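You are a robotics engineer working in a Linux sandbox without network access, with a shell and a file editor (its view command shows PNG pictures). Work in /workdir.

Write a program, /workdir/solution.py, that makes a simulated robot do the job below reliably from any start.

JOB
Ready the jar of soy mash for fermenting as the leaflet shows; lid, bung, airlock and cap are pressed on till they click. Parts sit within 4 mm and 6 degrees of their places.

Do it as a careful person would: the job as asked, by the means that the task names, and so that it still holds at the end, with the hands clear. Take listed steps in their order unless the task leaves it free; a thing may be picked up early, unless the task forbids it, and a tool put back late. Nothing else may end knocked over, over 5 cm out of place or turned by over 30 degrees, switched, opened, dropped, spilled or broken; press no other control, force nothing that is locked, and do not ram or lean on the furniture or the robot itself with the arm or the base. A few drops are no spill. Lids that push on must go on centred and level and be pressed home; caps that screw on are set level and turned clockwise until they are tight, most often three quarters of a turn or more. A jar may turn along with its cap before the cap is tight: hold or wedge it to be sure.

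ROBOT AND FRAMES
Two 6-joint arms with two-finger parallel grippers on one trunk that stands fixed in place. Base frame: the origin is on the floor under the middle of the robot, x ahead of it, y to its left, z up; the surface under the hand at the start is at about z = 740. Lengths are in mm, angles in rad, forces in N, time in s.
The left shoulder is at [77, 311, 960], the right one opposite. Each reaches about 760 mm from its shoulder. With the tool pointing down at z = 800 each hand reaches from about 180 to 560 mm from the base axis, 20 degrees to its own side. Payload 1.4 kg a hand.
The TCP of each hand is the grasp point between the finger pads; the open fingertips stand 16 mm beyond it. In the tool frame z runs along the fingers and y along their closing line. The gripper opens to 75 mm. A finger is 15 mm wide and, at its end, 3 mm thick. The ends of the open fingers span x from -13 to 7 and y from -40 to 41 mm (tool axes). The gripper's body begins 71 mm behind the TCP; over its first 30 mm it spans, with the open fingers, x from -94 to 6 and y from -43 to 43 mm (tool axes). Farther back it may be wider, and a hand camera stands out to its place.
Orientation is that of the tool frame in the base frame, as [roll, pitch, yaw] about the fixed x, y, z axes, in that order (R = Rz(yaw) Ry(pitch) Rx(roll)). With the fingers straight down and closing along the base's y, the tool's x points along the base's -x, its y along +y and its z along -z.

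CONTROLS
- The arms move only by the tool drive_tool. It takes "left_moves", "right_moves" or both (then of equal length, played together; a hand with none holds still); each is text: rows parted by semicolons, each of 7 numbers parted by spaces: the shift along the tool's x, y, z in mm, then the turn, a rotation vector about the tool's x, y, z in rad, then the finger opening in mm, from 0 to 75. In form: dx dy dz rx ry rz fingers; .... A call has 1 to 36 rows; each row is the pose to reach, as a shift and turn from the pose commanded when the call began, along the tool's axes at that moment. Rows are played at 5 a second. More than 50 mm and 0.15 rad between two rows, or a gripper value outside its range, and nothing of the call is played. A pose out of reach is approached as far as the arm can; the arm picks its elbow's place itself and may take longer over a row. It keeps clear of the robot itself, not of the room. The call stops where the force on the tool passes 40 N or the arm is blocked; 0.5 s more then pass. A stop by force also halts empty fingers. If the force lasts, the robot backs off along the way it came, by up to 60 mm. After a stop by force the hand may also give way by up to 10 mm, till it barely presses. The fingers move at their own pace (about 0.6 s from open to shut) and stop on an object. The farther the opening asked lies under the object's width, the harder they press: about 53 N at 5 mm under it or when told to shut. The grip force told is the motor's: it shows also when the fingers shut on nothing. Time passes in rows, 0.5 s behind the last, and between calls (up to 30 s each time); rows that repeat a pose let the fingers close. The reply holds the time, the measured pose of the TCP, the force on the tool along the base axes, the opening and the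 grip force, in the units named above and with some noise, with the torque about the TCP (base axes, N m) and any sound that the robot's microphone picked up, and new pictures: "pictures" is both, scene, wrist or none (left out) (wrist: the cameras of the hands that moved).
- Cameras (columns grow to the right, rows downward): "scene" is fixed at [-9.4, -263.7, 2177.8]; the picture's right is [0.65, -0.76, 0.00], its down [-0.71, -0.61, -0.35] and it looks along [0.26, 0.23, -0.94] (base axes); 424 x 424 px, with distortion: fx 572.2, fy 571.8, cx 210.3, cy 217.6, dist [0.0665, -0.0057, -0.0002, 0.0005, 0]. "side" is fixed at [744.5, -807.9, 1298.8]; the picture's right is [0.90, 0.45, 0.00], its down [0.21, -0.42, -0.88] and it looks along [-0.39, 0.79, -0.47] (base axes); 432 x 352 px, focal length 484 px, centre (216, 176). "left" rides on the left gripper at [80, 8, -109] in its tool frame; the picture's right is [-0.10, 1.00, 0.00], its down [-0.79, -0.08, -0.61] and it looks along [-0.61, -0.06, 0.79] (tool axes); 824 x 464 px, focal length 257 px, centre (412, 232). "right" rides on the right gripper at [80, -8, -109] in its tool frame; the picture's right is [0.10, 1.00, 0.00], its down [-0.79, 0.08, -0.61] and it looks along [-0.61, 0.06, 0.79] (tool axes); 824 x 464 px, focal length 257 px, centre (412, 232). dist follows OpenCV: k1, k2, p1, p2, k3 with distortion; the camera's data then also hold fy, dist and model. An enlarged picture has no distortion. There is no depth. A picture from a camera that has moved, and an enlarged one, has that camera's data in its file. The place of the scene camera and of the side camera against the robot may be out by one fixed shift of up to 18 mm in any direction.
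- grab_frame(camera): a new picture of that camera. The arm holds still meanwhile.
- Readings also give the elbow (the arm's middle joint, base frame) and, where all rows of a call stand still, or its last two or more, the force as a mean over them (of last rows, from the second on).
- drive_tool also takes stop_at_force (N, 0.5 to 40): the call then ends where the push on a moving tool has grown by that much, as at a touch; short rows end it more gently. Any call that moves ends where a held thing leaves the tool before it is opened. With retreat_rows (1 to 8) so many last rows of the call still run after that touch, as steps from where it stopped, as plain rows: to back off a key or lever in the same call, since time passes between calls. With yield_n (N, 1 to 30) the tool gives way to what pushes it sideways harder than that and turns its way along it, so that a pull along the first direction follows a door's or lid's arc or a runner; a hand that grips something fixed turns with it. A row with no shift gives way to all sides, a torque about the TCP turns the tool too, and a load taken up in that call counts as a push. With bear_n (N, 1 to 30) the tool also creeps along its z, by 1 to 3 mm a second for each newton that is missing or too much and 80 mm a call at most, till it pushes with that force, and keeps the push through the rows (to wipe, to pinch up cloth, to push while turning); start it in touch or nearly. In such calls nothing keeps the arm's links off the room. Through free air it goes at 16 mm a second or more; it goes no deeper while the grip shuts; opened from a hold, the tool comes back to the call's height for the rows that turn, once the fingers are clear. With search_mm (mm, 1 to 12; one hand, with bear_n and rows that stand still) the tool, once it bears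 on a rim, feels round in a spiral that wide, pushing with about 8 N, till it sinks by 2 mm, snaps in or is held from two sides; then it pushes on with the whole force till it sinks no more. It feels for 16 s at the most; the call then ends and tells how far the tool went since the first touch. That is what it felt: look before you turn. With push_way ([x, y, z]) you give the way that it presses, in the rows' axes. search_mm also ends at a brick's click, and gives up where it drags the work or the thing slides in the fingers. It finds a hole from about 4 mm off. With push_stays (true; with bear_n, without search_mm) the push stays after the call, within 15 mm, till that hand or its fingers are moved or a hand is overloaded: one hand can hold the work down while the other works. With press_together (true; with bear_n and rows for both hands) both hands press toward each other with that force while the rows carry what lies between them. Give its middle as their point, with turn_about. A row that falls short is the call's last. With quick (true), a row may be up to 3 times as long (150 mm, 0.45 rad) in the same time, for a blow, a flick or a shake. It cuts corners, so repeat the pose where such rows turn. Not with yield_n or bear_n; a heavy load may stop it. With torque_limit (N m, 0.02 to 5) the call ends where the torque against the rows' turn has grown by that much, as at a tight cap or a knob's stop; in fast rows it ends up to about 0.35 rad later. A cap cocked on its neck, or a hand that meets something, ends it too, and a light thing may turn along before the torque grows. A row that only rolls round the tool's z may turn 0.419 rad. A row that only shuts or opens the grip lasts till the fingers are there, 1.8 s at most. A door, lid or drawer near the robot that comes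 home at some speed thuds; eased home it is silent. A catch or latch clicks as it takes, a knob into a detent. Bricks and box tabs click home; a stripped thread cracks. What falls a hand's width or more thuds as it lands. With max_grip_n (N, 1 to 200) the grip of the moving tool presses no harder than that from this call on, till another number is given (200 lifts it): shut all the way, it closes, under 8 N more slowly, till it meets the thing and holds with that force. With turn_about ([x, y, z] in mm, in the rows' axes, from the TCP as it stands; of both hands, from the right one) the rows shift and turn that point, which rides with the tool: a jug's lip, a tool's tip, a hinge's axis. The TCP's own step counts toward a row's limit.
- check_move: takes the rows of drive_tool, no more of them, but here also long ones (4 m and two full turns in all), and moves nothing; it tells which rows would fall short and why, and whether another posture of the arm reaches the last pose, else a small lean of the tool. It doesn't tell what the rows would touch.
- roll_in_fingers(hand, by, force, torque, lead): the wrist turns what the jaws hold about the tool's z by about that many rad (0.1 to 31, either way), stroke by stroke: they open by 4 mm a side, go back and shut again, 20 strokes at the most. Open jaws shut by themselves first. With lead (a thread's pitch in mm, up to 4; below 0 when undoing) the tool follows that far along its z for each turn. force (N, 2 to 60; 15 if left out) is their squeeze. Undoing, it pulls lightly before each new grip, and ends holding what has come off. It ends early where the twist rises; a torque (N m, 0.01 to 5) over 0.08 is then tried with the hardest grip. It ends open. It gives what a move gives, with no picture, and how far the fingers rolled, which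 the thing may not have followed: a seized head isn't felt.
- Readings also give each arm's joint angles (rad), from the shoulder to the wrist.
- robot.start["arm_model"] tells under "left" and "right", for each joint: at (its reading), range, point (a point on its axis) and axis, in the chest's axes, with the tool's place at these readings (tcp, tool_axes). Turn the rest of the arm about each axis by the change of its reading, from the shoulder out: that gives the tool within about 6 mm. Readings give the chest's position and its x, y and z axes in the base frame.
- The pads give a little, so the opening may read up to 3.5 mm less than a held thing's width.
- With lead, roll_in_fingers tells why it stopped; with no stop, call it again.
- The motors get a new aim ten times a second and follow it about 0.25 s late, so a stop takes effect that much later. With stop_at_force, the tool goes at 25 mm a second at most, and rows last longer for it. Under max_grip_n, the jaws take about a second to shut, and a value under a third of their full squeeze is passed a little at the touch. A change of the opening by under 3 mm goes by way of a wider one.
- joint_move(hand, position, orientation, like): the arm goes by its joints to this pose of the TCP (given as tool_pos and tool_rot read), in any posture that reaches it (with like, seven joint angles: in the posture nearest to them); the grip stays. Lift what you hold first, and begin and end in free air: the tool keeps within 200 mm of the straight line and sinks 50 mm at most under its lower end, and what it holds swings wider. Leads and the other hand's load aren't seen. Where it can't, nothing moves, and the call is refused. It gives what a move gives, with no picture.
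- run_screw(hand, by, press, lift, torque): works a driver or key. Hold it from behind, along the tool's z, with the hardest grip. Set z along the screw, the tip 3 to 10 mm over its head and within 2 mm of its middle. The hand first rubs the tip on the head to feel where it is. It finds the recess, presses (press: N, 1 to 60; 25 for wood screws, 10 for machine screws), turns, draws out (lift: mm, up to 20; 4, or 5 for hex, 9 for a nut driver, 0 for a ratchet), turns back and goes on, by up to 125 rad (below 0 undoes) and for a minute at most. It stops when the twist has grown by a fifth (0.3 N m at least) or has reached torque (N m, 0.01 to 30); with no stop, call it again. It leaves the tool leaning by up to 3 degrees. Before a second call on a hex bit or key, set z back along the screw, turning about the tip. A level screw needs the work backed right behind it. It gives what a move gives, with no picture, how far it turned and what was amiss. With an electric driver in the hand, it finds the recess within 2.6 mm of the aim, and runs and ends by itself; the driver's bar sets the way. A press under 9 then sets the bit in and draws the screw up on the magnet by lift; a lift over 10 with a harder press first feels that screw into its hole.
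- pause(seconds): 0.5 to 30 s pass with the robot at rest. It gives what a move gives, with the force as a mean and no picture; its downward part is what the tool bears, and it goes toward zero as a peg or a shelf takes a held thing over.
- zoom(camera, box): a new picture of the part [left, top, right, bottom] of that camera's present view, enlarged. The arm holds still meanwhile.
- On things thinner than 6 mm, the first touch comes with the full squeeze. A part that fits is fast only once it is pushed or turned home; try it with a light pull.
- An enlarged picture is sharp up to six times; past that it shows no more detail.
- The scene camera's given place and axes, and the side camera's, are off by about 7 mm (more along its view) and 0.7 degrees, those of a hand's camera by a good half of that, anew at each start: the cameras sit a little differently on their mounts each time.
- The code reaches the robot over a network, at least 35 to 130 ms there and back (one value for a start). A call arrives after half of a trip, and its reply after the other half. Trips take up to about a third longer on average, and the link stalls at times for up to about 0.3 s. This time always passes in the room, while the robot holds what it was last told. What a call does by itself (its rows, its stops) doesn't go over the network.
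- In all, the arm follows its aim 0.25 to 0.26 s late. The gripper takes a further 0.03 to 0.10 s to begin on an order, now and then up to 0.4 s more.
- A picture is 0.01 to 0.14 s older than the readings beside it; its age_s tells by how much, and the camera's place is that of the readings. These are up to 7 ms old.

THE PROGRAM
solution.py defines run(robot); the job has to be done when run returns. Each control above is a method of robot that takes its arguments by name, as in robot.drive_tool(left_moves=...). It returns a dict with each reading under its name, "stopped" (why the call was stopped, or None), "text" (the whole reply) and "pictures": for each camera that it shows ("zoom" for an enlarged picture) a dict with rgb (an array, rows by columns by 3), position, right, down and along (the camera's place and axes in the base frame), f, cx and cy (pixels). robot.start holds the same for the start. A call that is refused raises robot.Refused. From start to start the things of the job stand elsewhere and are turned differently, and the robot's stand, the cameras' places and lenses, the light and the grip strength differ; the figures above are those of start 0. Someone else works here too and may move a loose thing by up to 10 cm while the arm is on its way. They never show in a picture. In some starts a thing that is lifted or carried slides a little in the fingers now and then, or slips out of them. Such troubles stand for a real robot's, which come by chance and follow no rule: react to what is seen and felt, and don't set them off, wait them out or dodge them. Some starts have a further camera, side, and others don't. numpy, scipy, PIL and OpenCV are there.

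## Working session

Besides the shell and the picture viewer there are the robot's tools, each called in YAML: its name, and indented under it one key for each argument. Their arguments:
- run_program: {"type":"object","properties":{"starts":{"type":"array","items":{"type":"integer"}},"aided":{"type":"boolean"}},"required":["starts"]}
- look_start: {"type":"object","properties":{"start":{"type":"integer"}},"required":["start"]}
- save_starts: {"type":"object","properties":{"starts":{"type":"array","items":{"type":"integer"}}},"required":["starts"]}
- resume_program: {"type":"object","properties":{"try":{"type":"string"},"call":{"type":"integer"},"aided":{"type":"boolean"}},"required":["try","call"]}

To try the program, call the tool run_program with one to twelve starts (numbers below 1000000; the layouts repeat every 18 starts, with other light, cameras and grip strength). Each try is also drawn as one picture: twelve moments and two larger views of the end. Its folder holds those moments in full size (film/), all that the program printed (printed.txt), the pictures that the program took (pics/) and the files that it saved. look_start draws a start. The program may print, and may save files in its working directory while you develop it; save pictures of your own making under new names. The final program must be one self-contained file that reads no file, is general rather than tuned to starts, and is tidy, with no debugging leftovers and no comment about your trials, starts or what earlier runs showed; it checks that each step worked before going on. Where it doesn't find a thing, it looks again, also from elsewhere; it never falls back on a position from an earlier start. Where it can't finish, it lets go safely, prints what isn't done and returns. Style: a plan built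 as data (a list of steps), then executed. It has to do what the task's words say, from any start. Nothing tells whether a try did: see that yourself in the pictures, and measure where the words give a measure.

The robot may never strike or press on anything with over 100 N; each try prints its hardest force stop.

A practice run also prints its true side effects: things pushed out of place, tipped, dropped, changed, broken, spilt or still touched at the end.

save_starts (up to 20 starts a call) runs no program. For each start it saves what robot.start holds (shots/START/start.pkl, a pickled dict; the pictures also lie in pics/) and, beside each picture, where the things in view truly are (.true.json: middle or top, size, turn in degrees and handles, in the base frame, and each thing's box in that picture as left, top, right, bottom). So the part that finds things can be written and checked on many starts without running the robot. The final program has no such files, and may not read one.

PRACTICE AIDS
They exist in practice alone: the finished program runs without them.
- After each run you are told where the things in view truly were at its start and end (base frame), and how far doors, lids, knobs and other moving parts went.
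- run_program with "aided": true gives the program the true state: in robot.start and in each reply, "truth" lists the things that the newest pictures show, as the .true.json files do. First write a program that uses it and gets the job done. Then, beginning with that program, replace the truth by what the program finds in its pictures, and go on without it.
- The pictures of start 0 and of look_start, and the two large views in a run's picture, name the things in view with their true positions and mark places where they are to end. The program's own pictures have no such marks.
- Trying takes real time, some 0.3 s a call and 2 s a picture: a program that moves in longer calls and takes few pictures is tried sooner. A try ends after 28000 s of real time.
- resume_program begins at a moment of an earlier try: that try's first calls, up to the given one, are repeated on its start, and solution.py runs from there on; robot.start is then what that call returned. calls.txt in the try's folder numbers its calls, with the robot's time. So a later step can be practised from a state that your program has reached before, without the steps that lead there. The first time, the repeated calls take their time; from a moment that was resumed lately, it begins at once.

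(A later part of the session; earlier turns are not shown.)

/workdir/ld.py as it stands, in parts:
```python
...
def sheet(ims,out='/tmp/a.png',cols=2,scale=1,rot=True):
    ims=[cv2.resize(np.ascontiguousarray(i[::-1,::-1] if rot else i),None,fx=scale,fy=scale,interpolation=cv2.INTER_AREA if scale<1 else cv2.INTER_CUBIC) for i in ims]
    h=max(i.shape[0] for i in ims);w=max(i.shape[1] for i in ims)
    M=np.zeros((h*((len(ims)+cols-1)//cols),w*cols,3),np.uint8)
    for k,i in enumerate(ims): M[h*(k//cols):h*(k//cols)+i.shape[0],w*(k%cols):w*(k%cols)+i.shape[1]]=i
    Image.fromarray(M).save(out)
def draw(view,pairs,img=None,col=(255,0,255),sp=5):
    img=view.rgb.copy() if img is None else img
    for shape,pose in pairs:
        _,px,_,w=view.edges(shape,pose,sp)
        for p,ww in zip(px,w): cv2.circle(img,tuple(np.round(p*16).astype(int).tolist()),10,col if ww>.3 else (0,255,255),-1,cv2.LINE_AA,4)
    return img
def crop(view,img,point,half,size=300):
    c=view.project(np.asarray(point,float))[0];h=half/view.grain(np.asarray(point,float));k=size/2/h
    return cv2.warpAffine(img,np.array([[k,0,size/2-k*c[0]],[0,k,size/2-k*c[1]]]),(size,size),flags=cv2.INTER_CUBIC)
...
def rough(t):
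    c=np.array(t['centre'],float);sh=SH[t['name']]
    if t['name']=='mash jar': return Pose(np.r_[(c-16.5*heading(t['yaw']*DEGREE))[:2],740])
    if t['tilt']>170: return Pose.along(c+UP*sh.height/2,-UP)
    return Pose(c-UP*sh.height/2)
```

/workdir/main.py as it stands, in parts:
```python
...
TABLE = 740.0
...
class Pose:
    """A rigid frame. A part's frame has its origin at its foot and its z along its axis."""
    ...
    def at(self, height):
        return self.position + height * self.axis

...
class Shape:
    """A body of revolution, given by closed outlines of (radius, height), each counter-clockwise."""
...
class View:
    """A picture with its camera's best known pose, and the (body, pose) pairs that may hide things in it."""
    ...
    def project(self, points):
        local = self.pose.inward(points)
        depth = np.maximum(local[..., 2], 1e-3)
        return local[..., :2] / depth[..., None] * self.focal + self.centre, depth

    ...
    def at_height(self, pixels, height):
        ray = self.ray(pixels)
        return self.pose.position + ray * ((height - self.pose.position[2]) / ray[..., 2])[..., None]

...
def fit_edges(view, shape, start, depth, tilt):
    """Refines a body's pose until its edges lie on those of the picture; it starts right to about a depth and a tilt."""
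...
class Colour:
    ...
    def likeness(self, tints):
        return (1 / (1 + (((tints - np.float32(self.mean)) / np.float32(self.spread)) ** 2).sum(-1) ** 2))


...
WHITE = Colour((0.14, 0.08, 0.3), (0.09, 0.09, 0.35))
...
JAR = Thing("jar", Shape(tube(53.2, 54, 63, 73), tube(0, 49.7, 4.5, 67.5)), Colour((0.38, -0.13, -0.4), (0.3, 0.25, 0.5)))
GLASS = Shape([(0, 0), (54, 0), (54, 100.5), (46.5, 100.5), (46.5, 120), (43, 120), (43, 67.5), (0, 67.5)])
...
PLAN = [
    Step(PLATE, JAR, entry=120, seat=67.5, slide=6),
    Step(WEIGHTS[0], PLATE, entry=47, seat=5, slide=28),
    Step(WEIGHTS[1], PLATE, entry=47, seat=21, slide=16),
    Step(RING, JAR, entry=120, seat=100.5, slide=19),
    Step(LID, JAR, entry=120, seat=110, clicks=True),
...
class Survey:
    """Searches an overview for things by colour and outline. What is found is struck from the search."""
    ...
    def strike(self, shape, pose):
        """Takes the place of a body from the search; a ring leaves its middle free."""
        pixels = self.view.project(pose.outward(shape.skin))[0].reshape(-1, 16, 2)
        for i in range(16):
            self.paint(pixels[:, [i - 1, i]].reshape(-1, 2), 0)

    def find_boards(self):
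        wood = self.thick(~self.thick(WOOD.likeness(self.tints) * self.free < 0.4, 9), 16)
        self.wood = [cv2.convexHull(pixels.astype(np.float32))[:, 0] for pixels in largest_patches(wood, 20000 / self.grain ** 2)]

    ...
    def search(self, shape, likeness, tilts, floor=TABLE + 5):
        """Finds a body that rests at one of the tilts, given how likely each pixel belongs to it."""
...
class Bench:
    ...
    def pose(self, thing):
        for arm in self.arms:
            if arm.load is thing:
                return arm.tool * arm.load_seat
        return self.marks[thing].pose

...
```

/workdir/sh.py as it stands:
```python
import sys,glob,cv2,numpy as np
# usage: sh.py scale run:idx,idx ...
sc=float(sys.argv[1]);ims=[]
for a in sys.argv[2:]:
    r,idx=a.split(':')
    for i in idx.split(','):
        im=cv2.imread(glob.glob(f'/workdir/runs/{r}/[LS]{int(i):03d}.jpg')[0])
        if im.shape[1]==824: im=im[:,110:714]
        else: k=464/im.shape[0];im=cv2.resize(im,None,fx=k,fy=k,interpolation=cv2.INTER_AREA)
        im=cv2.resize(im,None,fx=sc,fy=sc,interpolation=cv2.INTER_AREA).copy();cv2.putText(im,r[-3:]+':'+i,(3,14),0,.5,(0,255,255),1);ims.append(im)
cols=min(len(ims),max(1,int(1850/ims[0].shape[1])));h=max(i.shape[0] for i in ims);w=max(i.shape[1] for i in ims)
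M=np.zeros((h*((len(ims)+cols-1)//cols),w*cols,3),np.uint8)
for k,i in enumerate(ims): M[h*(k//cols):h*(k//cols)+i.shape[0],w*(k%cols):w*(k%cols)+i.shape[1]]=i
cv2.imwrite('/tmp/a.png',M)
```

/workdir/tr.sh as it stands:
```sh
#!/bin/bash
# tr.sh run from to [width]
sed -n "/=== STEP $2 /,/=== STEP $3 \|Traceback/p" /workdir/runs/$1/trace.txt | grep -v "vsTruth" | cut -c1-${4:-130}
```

```bash
cd /workdir && awk '$1>=198 && $1<=268' runs/025_start128/kicks.txt | cut -c1-120; grep -E "^\[(20[0-9]|21[0-9]|22[0-9]|230) .*look" runs/025_start128/trace.txt | cut -c1-150; grep -E "^\[(12[0-9]|13[0-9]|14[0-9]|16[0-9]) .*look" runs/025_start134/trace.txt | cut -c1-200
```

```text
200 r lid 0.0 3.7 0.0 2.3 -3.0 0.0 | -1.8 1.5 -0.5 1.5 -7.6 -0.5 | 6.3 19.6 14.0 12.6 9.8 8.4
201 r lid 0.0 0.0 0.0 1.3 -0.0 0.0 | 1.1 0.7 -2.1 3.6 2.5 1.0 | 6.3 19.6 14.0 13.4 5.2 8.4
204 r lid 0.0 3.1 0.0 -7.8 6.2 0.0 | -0.4 0.2 1.6 -8.6 4.8 0.1 | 6.3 21.9 14.0 12.6 9.8 8.4
207 r lid 0.0 0.0 0.0 -0.0 3.5 0.0 | -0.4 0.2 -0.5 0.4 2.2 -1.1 | 6.3 19.6 14.0 11.8 11.2 8.4
210 r lid 0.0 0.0 0.0 -0.0 -4.5 0.0 | 0.2 -1.9 3.6 -4.2 -6.1 0.8 | 6.3 19.6 14.0 11.8 5.2 8.4
211 r lid 0.0 0.0 0.0 0.0 3.0 0.0 | 2.5 0.6 -2.7 2.5 5.3 0.4 | 6.3 19.6 14.0 11.8 12.5 8.4
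212 r lid 0.0 2.8 0.0 0.0 4.7 0.0 | 0.4 3.3 -2.1 1.2 5.9 -1.1 | 6.3 24.7 14.0 11.8 10.2 8.4
215 r lid 0.0 0.0 0.0 1.5 -10.4 0.0 | 0.3 -0.3 -0.1 0.1 -4.8 0.3 | 6.3 19.6 14.0 11.1 3.5 8.4
216 r lid 0.0 0.0 0.0 1.5 -3.4 0.0 | -0.4 -1.1 3.3 0.5 -4.2 1.4 | 6.3 19.6 14.0 12.5 8.5 8.4
217 r lid 0.0 0.0 0.0 -2.0 0.0 0.0 | -2.2 0.6 2.4 -11.1 -2.1 -1.3 | 6.3 19.6 14.0 11.8 7.7 8.4
218 r lid 0.0 -0.0 0.0 6.9 -4.6 0.0 | -1.5 0.5 -0.7 12.0 -5.3 -1.4 | 6.3 19.6 14.0 13.5 7.7 8.4
219 r lid 0.0 -0.0 0.0 -4.3 -4.3 0.0 | 0.6 0.2 -0.5 -4.0 -3.4 0.2 | 6.3 19.6 14.0 6.8 6.9 8.4
222 r lid 0.0 -0.0 0.0 -1.9 10.2 0.0 | 0.8 -0.9 1.8 -3.6 5.7 0.5 | 6.3 19.6 14.0 7.2 9.0 8.4
223 r lid 0.0 -0.0 0.0 -0.0 6.4 0.0 | 1.6 -1.0 1.3 -0.8 5.8 -0.4 | 6.3 19.6 14.0 5.5 13.5 8.4
224 r lid 0.0 -0.0 0.0 -0.0 5.1 0.0 | -1.0 3.1 -6.8 5.1 4.3 -0.7 | 6.3 19.6 14.0 5.5 14.0 8.4
225 r lid 0.0 -0.0 0.0 0.9 -2.3 0.0 | 0.2 0.3 -0.6 0.2 0.1 0.1 | 6.3 19.6 14.0 8.5 7.8 8.4
226 r lid 0.0 -0.0 0.0 1.1 -1.9 0.0 | 0.1 -1.1 -0.5 6.2 -5.3 0.3 | 6.3 19.6 14.0 9.1 10.2 8.4
227 r lid 0.0 0.0 0.0 -4.6 4.4 0.0 | -1.1 -0.8 3.2 -9.1 4.0 0.4 | 6.3 19.6 14.0 5.5 14.8 8.4
228 r lid 0.0 -0.0 0.0 0.0 -2.7 0.0 | 1.1 0.3 -1.3 1.0 0.7 0.9 | 6.3 19.6 14.0 1.0 6.8 8.4
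255 r lid 0.0 -3.2 0.0 1.7 -5.8 0.0 | -1.5 0.4 -2.9 2.0 -7.3 -0.4 | 6.3 19.6 14.0 4.1 10.2 8.4
256 r lid 0.0 -0.0 0.0 2.4 -2.7 0.0 | 0.1 -0.0 1.0 -1.3 -5.0 0.0 | 6.3 23.3 14.0 3.9 8.6 8.4
257 r lid 0.0 -2.8 0.0 2.8 2.5 0.0 | 0.5 -0.0 -5.9 8.3 6.5 -0.3 | 6.3 23.3 14.0 7.6 15.3 8.4
258 r lid 0.0 -0.0 0.0 0.0 -3.2 0.0 | -1.8 -0.9 -4.1 0.7 -4.0 0.8 | 6.3 26.1 14.0 1.0 6.3 8.4
259 r lid 0.0 2.6 0.0 3.6 -4.3 0.0 | -0.6 0.2 0.2 -2.7 -4.2 -0.6 | 6.3 24.3 14.0 2.6 5.6 8.4
260 r lid 0.0 0.0 0.0 6.1 -1.5 0.0 | 0.9 1.6 -2.8 3.1 -1.6 0.9 | 6.3 26.1 14.0 7.6 5.6 8.4
261 r lid 0.0 0.0 0.0 5.6 3.1 0.0 | 1.0 -0.4 0.9 -0.1 5.4 -0.8 | 6.3 26.1 14.0 10.6 11.2 8.4
262 r lid 0.0 0.0 0.0 4.8 -0.0 0.0 | 0.4 -0.3 1.6 2.7 -0.1 0.5 | 6.3 26.1 14.0 15.6 5.5 8.4
263 r lid 0.0 0.0 0.0 0.0 1.2 0.0 | -0.2 0.0 1.5 -2.3 2.9 -0.2 | 6.3 26.1 14.0 1.0 9.0 8.4
264 r lid 0.0 0.0 0.0 1.6 -2.4 0.0 | -1.1 -1.7 1.8 3.6 -3.9 -0.6 | 6.3 26.1 14.0 17.8 5.5 8.4
265 r lid 0.0 0.0 0.0 -3.7 -1.8 0.0 | 0.0 0.6 -1.3 -3.2 0.3 -0.2 | 6.3 26.1 14.0 1.0 4.0 8.4
266 r lid 0.0 0.0 0.0 0.0 -2.0 0.0 | 0.6 -0.2 0.3 -0.1 0.3 0.4 | 6.3 26.1 14.0 1.4 6.2 8.4
[202 463] look L051 r jar q0.70 d[0.1 0.  0. ]; lid q0.93 d[-1.4  0.2 -0.8]; sleeve q0.88
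[203 463] look L052 l jar q0.79 d[ 0.  0. -0.]; lid q0.85 d[-0.6 -0.4  0.1]; ng ring q0.64; gh post q0.93; bung q0.93; float q0.82; ow post q0.84
[205 468] look L053 r jar q0.69 d[-0. -0. -0.]; lid q0.91 d[-0.1  0.4  0.4]; sleeve q0.87
[206 468] look L054 l jar q0.69 d[ 1.2 -1.1  0. ]; lid q0.83 d[ 0.1  0.1 -0.3]; ng ring q0.64; airlock q0.61;  weight q0.81; gh post q0.93; bung q0.92
[208 472] look L055 r jar q0.66 d[-0.7  0.8  0.1]; lid q0.92 d[ 0.4 -0.1  0.3]; sleeve q0.87
[209 472] look L056 l jar q0.68 d[ 0.5 -0.5  0. ]; lid q0.84 d[-0.1 -0.4 -0.4]; ng ring q0.60; airlock q0.67; gh post q0.93; bung q0.92; float q0.83; 
[213 480] look L057 r jar q0.72 d[-0.3  0.3 -0.1]; lid q0.92 d[ 1.3 -1.2 -0.1]; sleeve q0.86
[214 480] look L058 l jar q0.69 d[ 0.2 -0.2  0.1]; lid q0.84 d[-0.1 -0.2  0.1]; ng ring q0.80; airlock q0.68; gh post q0.93; bung q0.93; float q0.82; 
[220 490] look L059 r jar q0.70 d[-0.1  0.1 -0.1]; lid q0.90 d[-1.   1.4 -0.3]; sleeve q0.85
[221 490] look L060 l jar q0.67 d[ 0.2 -0.2 -0. ]; lid q0.86 d[-0.4 -0.4 -0.1]; ng ring q0.63; !airlock q0.46; gh post q0.92; bung q0.92; float q0.81;
[229 502] look L061 r jar q0.71 d[-0.2  0.1 -0. ]; lid q0.92 d[ 1.  -0.1  0.3]; sleeve q0.83
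[230 502] look L062 l jar q0.66 d[ 0.  -0.   0.1]; lid q0.85 d[-0.  -0.1  0.1]; ng ring q0.69; airlock q0.78; gh post q0.92; bung q0.93; float q0.84; 
[121 278] look L031 l g plate q0.90 d[-0.  0. -0.];  weight q0.92 d[ 1.7 -0.3 -1.5]; lid q0.87; !mometer q0.53; airlock q0.92;  weight q0.77; gh post q0.92; cap q0.78; bung q0.84; ow post q0.80
[122 278] look L032 r g plate q0.69 d[-0.2  3.5 -0.2];  weight q0.92 d[-1.5  1.2  0.5]; jar q0.76; ng ring q0.79; sleeve q0.92;  weight q0.81
[131 295] look L033 l g plate q0.84 d[ 0.4 -3.8 -0.2];  weight q0.83 d[ 0.9  0.4 -0.7]; lid q0.85; sleeve q0.78;  weight q0.77; gh post q0.85; ow post q0.81
[132 295] look L034 r g plate q0.66 d[-0.4  3.   0.6];  weight q0.73 d[-0.1  0.2  0.2]; ng ring q0.74; sleeve q0.89;  weight q0.82
[141 308] look L035 l g plate q0.68 d[ 0.9 -3.9  0.3];  weight q0.87 d[ 0.8 -0.2  0.4]; lid q0.84; sleeve q0.77;  weight q0.72; gh post q0.87; ow post q0.79
[142 308] look L036 r g plate q0.58 d[-0.8 -1.7 -0.4];  weight q0.74 d[-0.2  0.4  0.3]; ng ring q0.75; sleeve q0.91;  weight q0.81
[147 318] look L037 l g plate q0.79 d[ 1.1  2.2 -0.1];  weight q0.87 d[-0.  -0.3 -1. ]; lid q0.86;  weight q0.68; gh post q0.92; ow post q0.79
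[148 318] look L038 r g plate q0.64 d[-1.   1.3 -0.3];  weight q0.71 d[0.1 0.  0.2]; ng ring q0.71; sleeve q0.91;  weight q0.76
[162 337] look L039 l g plate q0.85 d[-0.1 -0.6  0.2];  weight q0.88 d[ 0.4  0.5 -0.4]; lid q0.84;  weight q0.73; gh post q0.88; ow post q0.78
[163 337] look L040 r g plate q0.69 d[0.1 2.3 0.4];  weight q0.73 d[-0.1  0.1  0.2]; ng ring q0.76; sleeve q0.91;  weight q0.81
```

```bash
cd /workdir && python3 sh.py 1.0 025_start134:31,32,33,34,35,36
```

```text
(no output)
```

View /tmp/a.png

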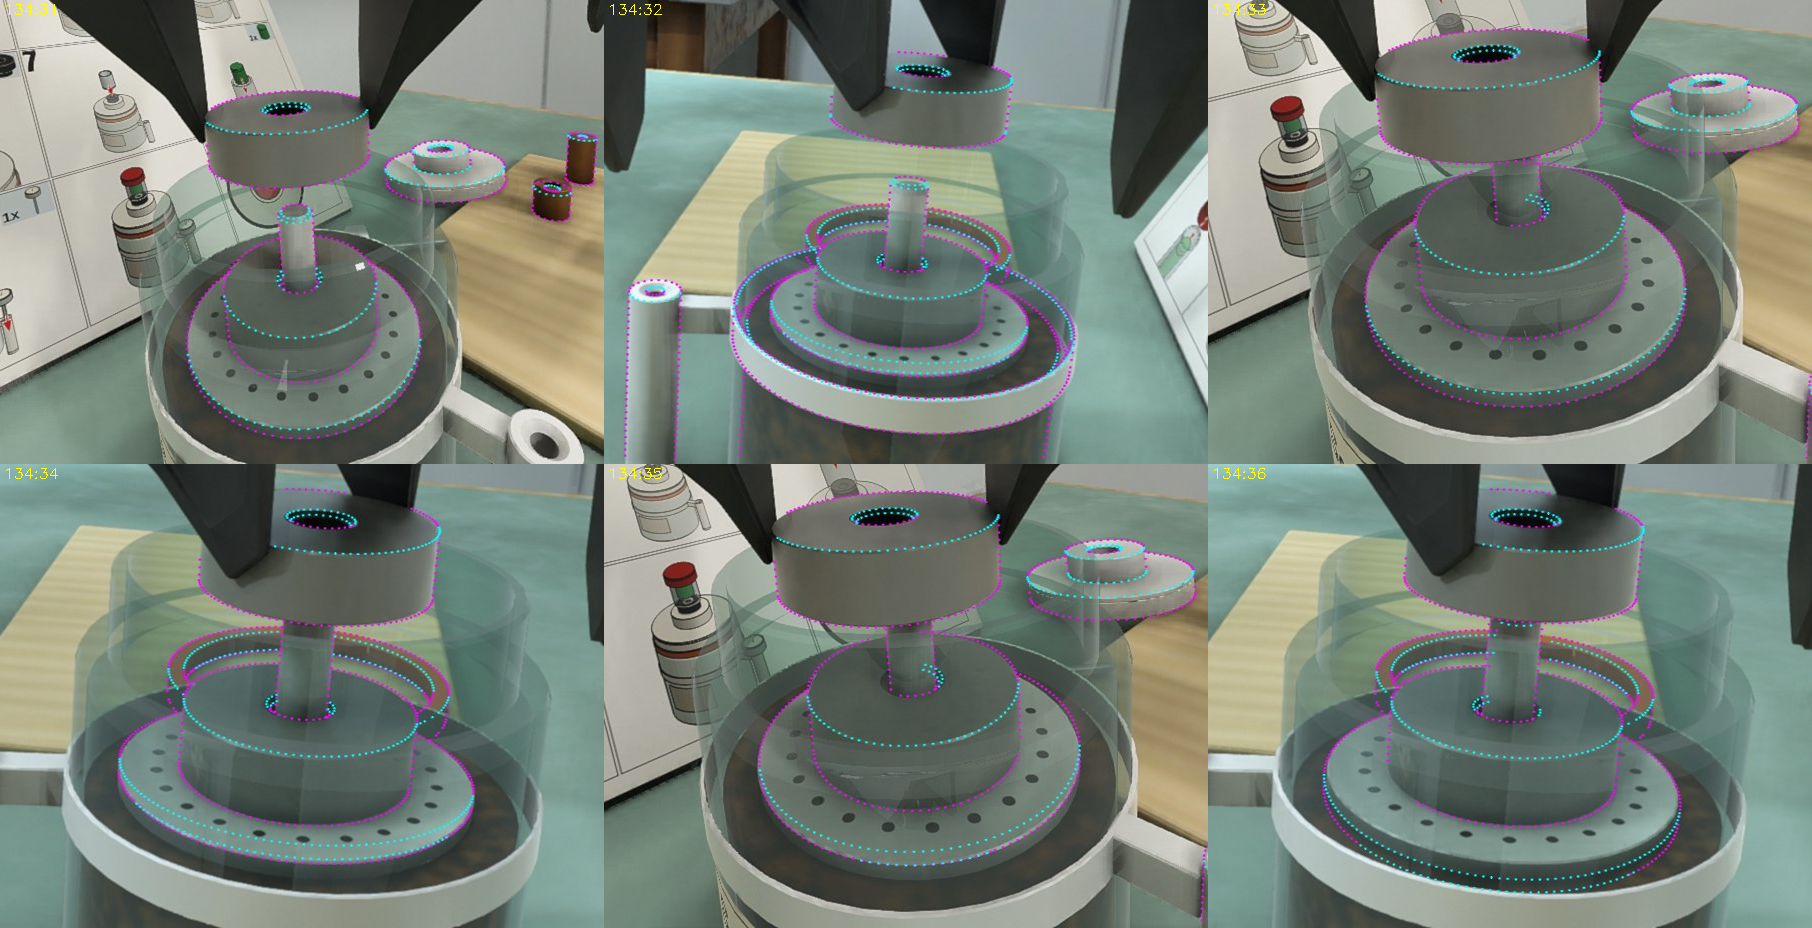

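```bash
cd /workdir && ls runs/02[345]_*/S*.pkl | wc -l; cat t12.py | head -40; cat ld.py | head -60; ./tr.sh 025_start134 4 5 150 | head -30
```

```text
33
import hooks,sys,os
os.chdir('/tmp')
from hooks import *
class R:
    start={};Refused=Exception
B=restore('/workdir/runs/021_start110/ck1.pkl',R())
T=plan_transfer(B,PLAN[1]);a=T.arm;print(a.tool.position,a.true_joints,a.opening)
def send(self,aims,**o):
    for q in aims:
        t=self.chain.forward(self.rig.true_joints(q,self.ways))[0];print(t.position,clearance(hand_cloud(75),[t],B.obstacles()))
Arm.send=send
a.opening=75
B.move(a,raised(T.pick))
print('with watcher')
B=restore('/workdir/runs/021_start110/ck1.pkl',R())
T=plan_transfer(B,PLAN[1]);a=T.arm;w=B.other(a);W=watch_post(B,PLAN[1],T);w.joints=w.rig.read_joints(w.chain.solve(W),w.ways);print(W.position,'gap',clearance(hand_cloud(75),[a.tool],[(Box(110, 120, 110), W * Pose([-40, 0, -35]))]))
a.opening=75
B.move(a,raised(T.pick))
import os
os.environ['OMP_NUM_THREADS']='1'
import pickle,glob,sys,time,numpy as np,cv2
from PIL import Image
np.set_printoptions(precision=2,suppress=True,linewidth=170)
def log(run): return pickle.load(open(glob.glob(f'/workdir/runs/{run}*/log.pkl')[0],'rb'))
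def sheet(ims,out='/tmp/a.png',cols=2,scale=1,rot=True):
    ims=[cv2.resize(np.ascontiguousarray(i[::-1,::-1] if rot else i),None,fx=scale,fy=scale,interpolation=cv2.INTER_AREA if scale<1 else cv2.INTER_CUBIC) for i in ims]
    h=max(i.shape[0] for i in ims);w=max(i.shape[1] for i in ims)
    M=np.zeros((h*((len(ims)+cols-1)//cols),w*cols,3),np.uint8)
    for k,i in enumerate(ims): M[h*(k//cols):h*(k//cols)+i.shape[0],w*(k%cols):w*(k%cols)+i.shape[1]]=i
    Image.fromarray(M).save(out)
def draw(view,pairs,img=None,col=(255,0,255),sp=5):
    img=view.rgb.copy() if img is None else img
    for shape,pose in pairs:
        _,px,_,w=view.edges(shape,pose,sp)
        for p,ww in zip(px,w): cv2.circle(img,tuple(np.round(p*16).astype(int).tolist()),10,col if ww>.3 else (0,255,255),-1,cv2.LINE_AA,4)
    return img
def crop(view,img,point,half,size=300):
    c=view.project(np.asarray(point,float))[0];h=half/view.grain(np.asarray(point,float));k=size/2/h
    return cv2.warpAffine(img,np.array([[k,0,size/2-k*c[0]],[0,k,size/2-k*c[1]]]),(size,size),flags=cv2.INTER_CUBIC)
from main import *
TH={'mash jar':JAR,'pressing plate':PLATE,'stoneware weight':WEIGHTS[0],'sealing ring':RING,'jar lid':LID,'bored bung':BUNG,'airlock':AIRLOCK,'airlock float':FLOAT,'airlock cap':CAP,'dial thermometer':THERMOMETER}
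SH={k:v.shape for k,v in TH.items()}
def rough(t):
    c=np.array(t['centre'],float);sh=SH[t['name']]
    if t['name']=='mash jar': return Pose(np.r_[(c-16.5*heading(t['yaw']*DEGREE))[:2],740])
    if t['tilt']>170: return Pose.along(c+UP*sh.height/2,-UP)
    return Pose(c-UP*sh.height/2)
[245 524] === STEP 4 lid real 1369 cpu 187
[245 524] plan lid right final c0.7 h25 ph36 [ 615. -381.  780.] az8 p30 -> [ 518. -124.  883.] az24 p36
[247 536] look L061 r lid q0.86 d[ 0.1 -0.2 -0.1]
[250 543] settle n=1 [ 0.4 -0.  -0.5  0.2  0.1  0. ]
[251 545] fingers 0 -> 48.9 tool [ 614.9 -381.1  780.5] F [ 2.2 -0.4  0.1]
[252 546] comes_loose True [-0.8  0.2 14.3]
[254 552] CALL drive_tool stopped in row 9 (right hand): the held thing left the tool; the commanded pose is now the measured one ['stopped in row 9 (
[254 552] SETBACK the right arm did not get there (stopped in row 9 (right hand): the held thing left the tool; the commanded pose is now the measured
[256 554] fingers 0 -> 0.0 tool [ 623.1 -382.9  889.3] F [ 7.4 -1.7  1.1]
[257 555] fingers 8 -> 7.9 tool [ 621.7 -382.5  883.3] F [ 0.3 -0.2  0.5]
[274 570] survey S062 missing []
[274 570] === STEP 4 lid real 1488 cpu 211
[274 570] plan lid right final c0.7 h25 ph36 [ 626. -388.  779.] az-10 p30 -> [ 518. -124.  884.] az24 p36
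[276 597] look L063 r lid q0.85 d[ 0.5 -0.8 -1.1]
[280 605] settle n=2 [-0.4 -0.2 -1.7 -0.1  0.2  0.1]
[281 606] fingers 0 -> 48.9 tool [ 627.3 -388.3  779.5] F [-1.   0.7 -0.9]
[282 608] comes_loose True [-0.1  0.  14. ]
[287 628] look L064 r jar q0.72 d[0.2 0.1 0.1]; lid q0.85 d[1.3 0.5 1.1]; ng ring q0.74; mometer q0.72
[288 628] look L065 l jar q0.78 d[ 0.3 -0.2 -0.2]; lid q0.87 d[-1.5 -0.7  0.7]; ng ring q0.86; g plate q0.87; airlock q0.81; sleeve q0.86;  weight q0.
[288 628]    held-vs-entry [-1.6 -0.2 25.8 -0.1 -0.1]
[292 642] settle n=2 [-0.2 -0.2 -0.9  0.2  0.3 -0. ]
[293 642] look L066 r jar q0.68 d[-0.1 -0.1 -0.1]; lid q0.87 d[ 0.9 -0.1 -0. ]; mometer q0.62
[294 642] look L067 l jar q0.66 d[ 0.1  0.  -0.2]; lid q0.87 d[-0.3 -0.   0.2]; ng ring q0.64; airlock q0.77; sleeve q0.84
[294 642]    held-vs-entry [ 0.8 -0.2  4.3 -0.2 -0.2]
[304 658] settle n=10 [ 0.1  0.1 -1.   0.  -0.1  0. ]
[305 658] look L068 r jar q0.70 d[ 0.  -0.1 -0. ]; lid q0.86 d[-0.2  1.  -0.6]; mometer q0.58
[306 658] look L069 l jar q0.68 d[ 0.  0. -0.]; lid q0.92 d[-0.7 -0.2  0.3]; ng ring q0.64; airlock q0.79; sleeve q0.84
[306 658]    held-vs-entry [-1.1  0.8  3.8  0.   0.2]
[307 662] settle n=1 [ 0.4  0.  -1.   0.2  0.1  0.1]
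[308 662] look L070 r jar q0.66 d[-0.1  0.  -0. ]; lid q0.85 d[ 0.9 -0.2 -0.2]; mometer q0.62
```

```bash
cd /workdir && cat > t15.py <<'E'
import sys,os,glob,pickle,time
from ld import *
def load_view(p):
    d=pickle.load(open(p,'rb'));v=View.__new__(View)
    v.rgb=cv2.imdecode(d['rgb'],1);v.size=np.array(v.rgb.shape[1::-1]);v.focal=d['f'];v.centre=d['c'];v.pose=d['pose'];v.screens=[];return v,d
if __name__=='__main__':
  SE=[67.5,72.5,88.5,100.5,110,130,132,162,188]
  for p in sorted(glob.glob('runs/02[345]_*/S*.pkl')):
    v,d=load_view(p)
    if not d['done']: continue
    s=Survey(v);s.find_boards()
    seats={JAR:0,**{st.part:h for st,h in zip(PLAN[:d['done']],SE)}}
    shape=Shape(*[o+[0,h] for t,h in seats.items() for o in t.shape.outlines if not t.clear])
    lk=np.maximum(JAR.colour.likeness(s.tints),WHITE.likeness(s.tints))
    t0=time.time();m=s.search(shape,lk,[0],TABLE+4.5);t1=time.time()
    T=[rough(t).position for t in d['truth'] if t['name']=='mash jar']
    pos=v.at_height(v.project(m.pose.at(100))[0],840)
    s.strike(GLASS,Pose(np.r_[pos[:2],740]));m2=s.search(shape,lk,[0],TABLE+4.5)
    print(p[5:],d['done'],'q%.2f'%m.quality,pos[:2]-T[0][:2] if T else pos,'z%.0f'%m.pose.position[2],'second q%.2f'%m2.quality,m2.pose.position,'%.1fs'%(t1-t0))
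E
python3 t15.py
```

```text
023_start116/S049.pkl 2 q0.42 [  91.83 -249.49] z734 second q0.56 [ 514.88 -121.16  749.51] 1.6s
023_start116/S072.pkl 3 q0.44 [  92.33 -250.9 ] z734 second q0.64 [ 521.11 -117.17  731.48] 1.4s
023_start116/S073.pkl 3 q0.45 [  92.23 -250.86] z734 second q0.64 [ 522.44 -116.46  729.54] 2.1s
023_start116/S074.pkl 3 q0.44 [  92.11 -251.09] z735 second q0.62 [ 526.29 -114.94  730.56] 1.9s
025_start126/S040.pkl 3 q0.67 [-8.27 -2.54] z753 second q0.42 [ 511.73 -133.51  708.47] 1.9s
025_start126/S042.pkl 3 q0.67 [-2.08 -6.99] z735 second q0.50 [ 516.58 -131.45  712.34] 2.0s
025_start126/S044.pkl 3 q0.67 [-1.97 -7.66] z736 second q0.43 [ 511.73 -133.13  710.51] 2.2s
025_start127/S110.pkl 7 q0.74 [-14.35   4.77] z745 second q0.00 [0. 0. 0.] 2.6s
025_start127/S111.pkl 7 q0.73 [-14.33   4.76] z745 second q0.00 [0. 0. 0.] 2.2s
025_start127/S112.pkl 7 q0.74 [-14.33   4.75] z745 second q0.41 [ 725.84 -134.58  727.09] 2.7s
025_start128/S063.pkl 4 q0.56 [0.12 2.78] z740 second q0.00 [0. 0. 0.] 1.9s
025_start128/S103.pkl 7 q0.64 [0.51 2.02] z738 second q0.00 [0. 0. 0.] 2.2s
025_start128/S105.pkl 7 q0.64 [0.7  1.89] z737 second q0.00 [0. 0. 0.] 2.5s
025_start128/S106.pkl 7 q0.64 [0.7  1.88] z738 second q0.00 [0. 0. 0.] 2.3s
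025_start129/S078.pkl 7 q0.81 [1.42 5.97] z739 second q0.41 [714.79   3.48 748.44] 2.7s
025_start129/S092.pkl 7 q0.77 [1.33 5.87] z740 second q0.00 [0. 0. 0.] 2.0s
025_start129/S093.pkl 7 q0.71 [1.39 6.01] z739 second q0.40 [716.65   3.3  739.01] 2.4s
025_start132/S090.pkl 7 q0.58 [ 5.51 18.44] z702 second q0.00 [0. 0. 0.] 2.3s
025_start132/S091.pkl 7 q0.58 [ 5.48 18.39] z702 second q0.00 [0. 0. 0.] 2.5s
025_start132/S092.pkl 7 q0.59 [ 5.49 18.43] z701 second q0.00 [0. 0. 0.] 2.5s
025_start134/S045.pkl 2 q0.45 [  86.5  -223.48] z739 second q0.66 [ 523.32 -124.07  735.78] 1.3s
025_start134/S062.pkl 4 q0.70 [6.84 7.58] z744 second q0.00 [0. 0. 0.] 2.0s
025_start134/S082.pkl 6 q0.82 [6.66 8.01] z740 second q0.00 [0. 0. 0.] 2.3s
```

```bash
cd /workdir && cat > t16.py <<'E'
from t15 import *
SE=[67.5,72.5,88.5,100.5,110,130,132,162,188]
ims=[]
for p in sorted(glob.glob('runs/02[345]_*/S*.pkl')):
    v,d=load_view(p)
    s=Survey(v);s.find_boards()
    seats={JAR:0,**{st.part:h for st,h in zip(PLAN[:d['done']],SE)}}
    shape=Shape(*[o+[0,h] for t,h in seats.items() for o in t.shape.outlines if not t.clear])
    l=s.search(LID.shape,LID.colour.likeness(s.tints),[0])
    if d['done']<5 and l.quality>.7: s.strike(LID.shape,l.pose)
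    lk=np.maximum(JAR.colour.likeness(s.tints),WHITE.likeness(s.tints)) if d['done'] else JAR.colour.likeness(s.tints)
    m=s.search(shape,lk,[0],TABLE+4.5)
    T=[rough(t).position for t in d['truth'] if t['name']=='mash jar']
    pos=v.at_height(v.project(m.pose.at(100))[0],840)
    lj=fit_edges(v,LID.shape,Pose(v.at_height(v.project(m.pose.at(73))[0],750)),30,.3)
    print(p[5:],d['done'],'lid q%.2f'%l.quality,'lid-on-jar q%.2f'%lj.quality,'jar q%.2f'%m.quality,pos[:2]-T[0][:2] if T else pos,'z%.0f'%m.pose.position[2])
    if d['done']: ims.append(crop(v,draw(v,[(shape,m.pose)]),m.pose.at(80),110,230))
sheet(ims,cols=8,rot=False)
E
python3 t16.py
```

```text
023_start110/S001.pkl 0 lid q0.90 lid-on-jar q0.77 jar q0.73 [-1.12  7.04] z763
023_start111/S001.pkl 0 lid q0.93 lid-on-jar q0.61 jar q0.68 [-9.2   5.51] z741
023_start116/S001.pkl 0 lid q0.93 lid-on-jar q0.68 jar q0.74 [-8.02  0.73] z763
023_start116/S049.pkl 2 lid q0.92 lid-on-jar q0.56 jar q0.56 [5.01 8.23] z750
023_start116/S072.pkl 3 lid q0.92 lid-on-jar q0.52 jar q0.64 [ 2.92 13.38] z731
023_start116/S073.pkl 3 lid q0.92 lid-on-jar q0.52 jar q0.64 [ 2.47 13.2 ] z730
023_start116/S074.pkl 3 lid q0.91 lid-on-jar q0.53 jar q0.62 [ 1.38 12.6 ] z731
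023_start119/S001.pkl 0 lid q0.87 lid-on-jar q0.64 jar q0.77 [-14.62   0.21] z751
025_start126/S001.pkl 0 lid q0.98 lid-on-jar q0.68 jar q0.60 [-20.39   5.64] z759
025_start126/S040.pkl 3 lid q0.97 lid-on-jar q0.59 jar q0.67 [-8.27 -2.54] z753
025_start126/S042.pkl 3 lid q0.97 lid-on-jar q0.54 jar q0.67 [-2.08 -6.99] z735
025_start126/S044.pkl 3 lid q0.97 lid-on-jar q0.59 jar q0.67 [-1.97 -7.66] z736
025_start127/S001.pkl 0 lid q0.93 lid-on-jar q0.65 jar q0.79 [ -7.16 -10.25] z761
025_start127/S110.pkl 7 lid q0.42 lid-on-jar q0.37 jar q0.74 [-14.35   4.77] z745
025_start127/S111.pkl 7 lid q0.00 lid-on-jar q0.34 jar q0.73 [-14.33   4.76] z745
025_start127/S112.pkl 7 lid q0.00 lid-on-jar q0.37 jar q0.74 [-14.33   4.75] z745
025_start128/S001.pkl 0 lid q0.92 lid-on-jar q0.66 jar q0.73 [ 7.48 -0.91] z771
025_start128/S063.pkl 4 lid q0.43 lid-on-jar q0.46 jar q0.56 [0.12 2.78] z740
025_start128/S103.pkl 7 lid q0.65 lid-on-jar q0.41 jar q0.64 [0.51 2.02] z738
025_start128/S105.pkl 7 lid q0.65 lid-on-jar q0.41 jar q0.64 [0.7  1.89] z737
025_start128/S106.pkl 7 lid q0.65 lid-on-jar q0.40 jar q0.64 [0.7  1.88] z738
025_start129/S001.pkl 0 lid q0.93 lid-on-jar q0.60 jar q0.77 [-1.55  6.84] z754
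025_start129/S078.pkl 7 lid q0.41 lid-on-jar q0.29 jar q0.81 [1.42 5.97] z739
025_start129/S092.pkl 7 lid q0.00 lid-on-jar q0.29 jar q0.77 [1.33 5.87] z740
025_start129/S093.pkl 7 lid q0.00 lid-on-jar q0.29 jar q0.71 [1.39 6.01] z739
025_start132/S001.pkl 0 lid q0.92 lid-on-jar q0.65 jar q0.75 [2.81 1.58] z750
025_start132/S090.pkl 7 lid q0.44 lid-on-jar q0.36 jar q0.58 [ 5.51 18.44] z702
025_start132/S091.pkl 7 lid q0.45 lid-on-jar q0.34 jar q0.58 [ 5.48 18.39] z702
025_start132/S092.pkl 7 lid q0.45 lid-on-jar q0.36 jar q0.59 [ 5.49 18.43] z701
025_start134/S001.pkl 0 lid q0.91 lid-on-jar q0.69 jar q0.68 [ -4.74 -12.82] z761
025_start134/S045.pkl 2 lid q0.90 lid-on-jar q0.57 jar q0.66 [4.21 9.14] z736
025_start134/S062.pkl 4 lid q0.92 lid-on-jar q0.40 jar q0.70 [6.84 7.58] z744
025_start134/S082.pkl 6 lid q0.41 lid-on-jar q0.32 jar q0.82 [6.66 8.01] z740
```

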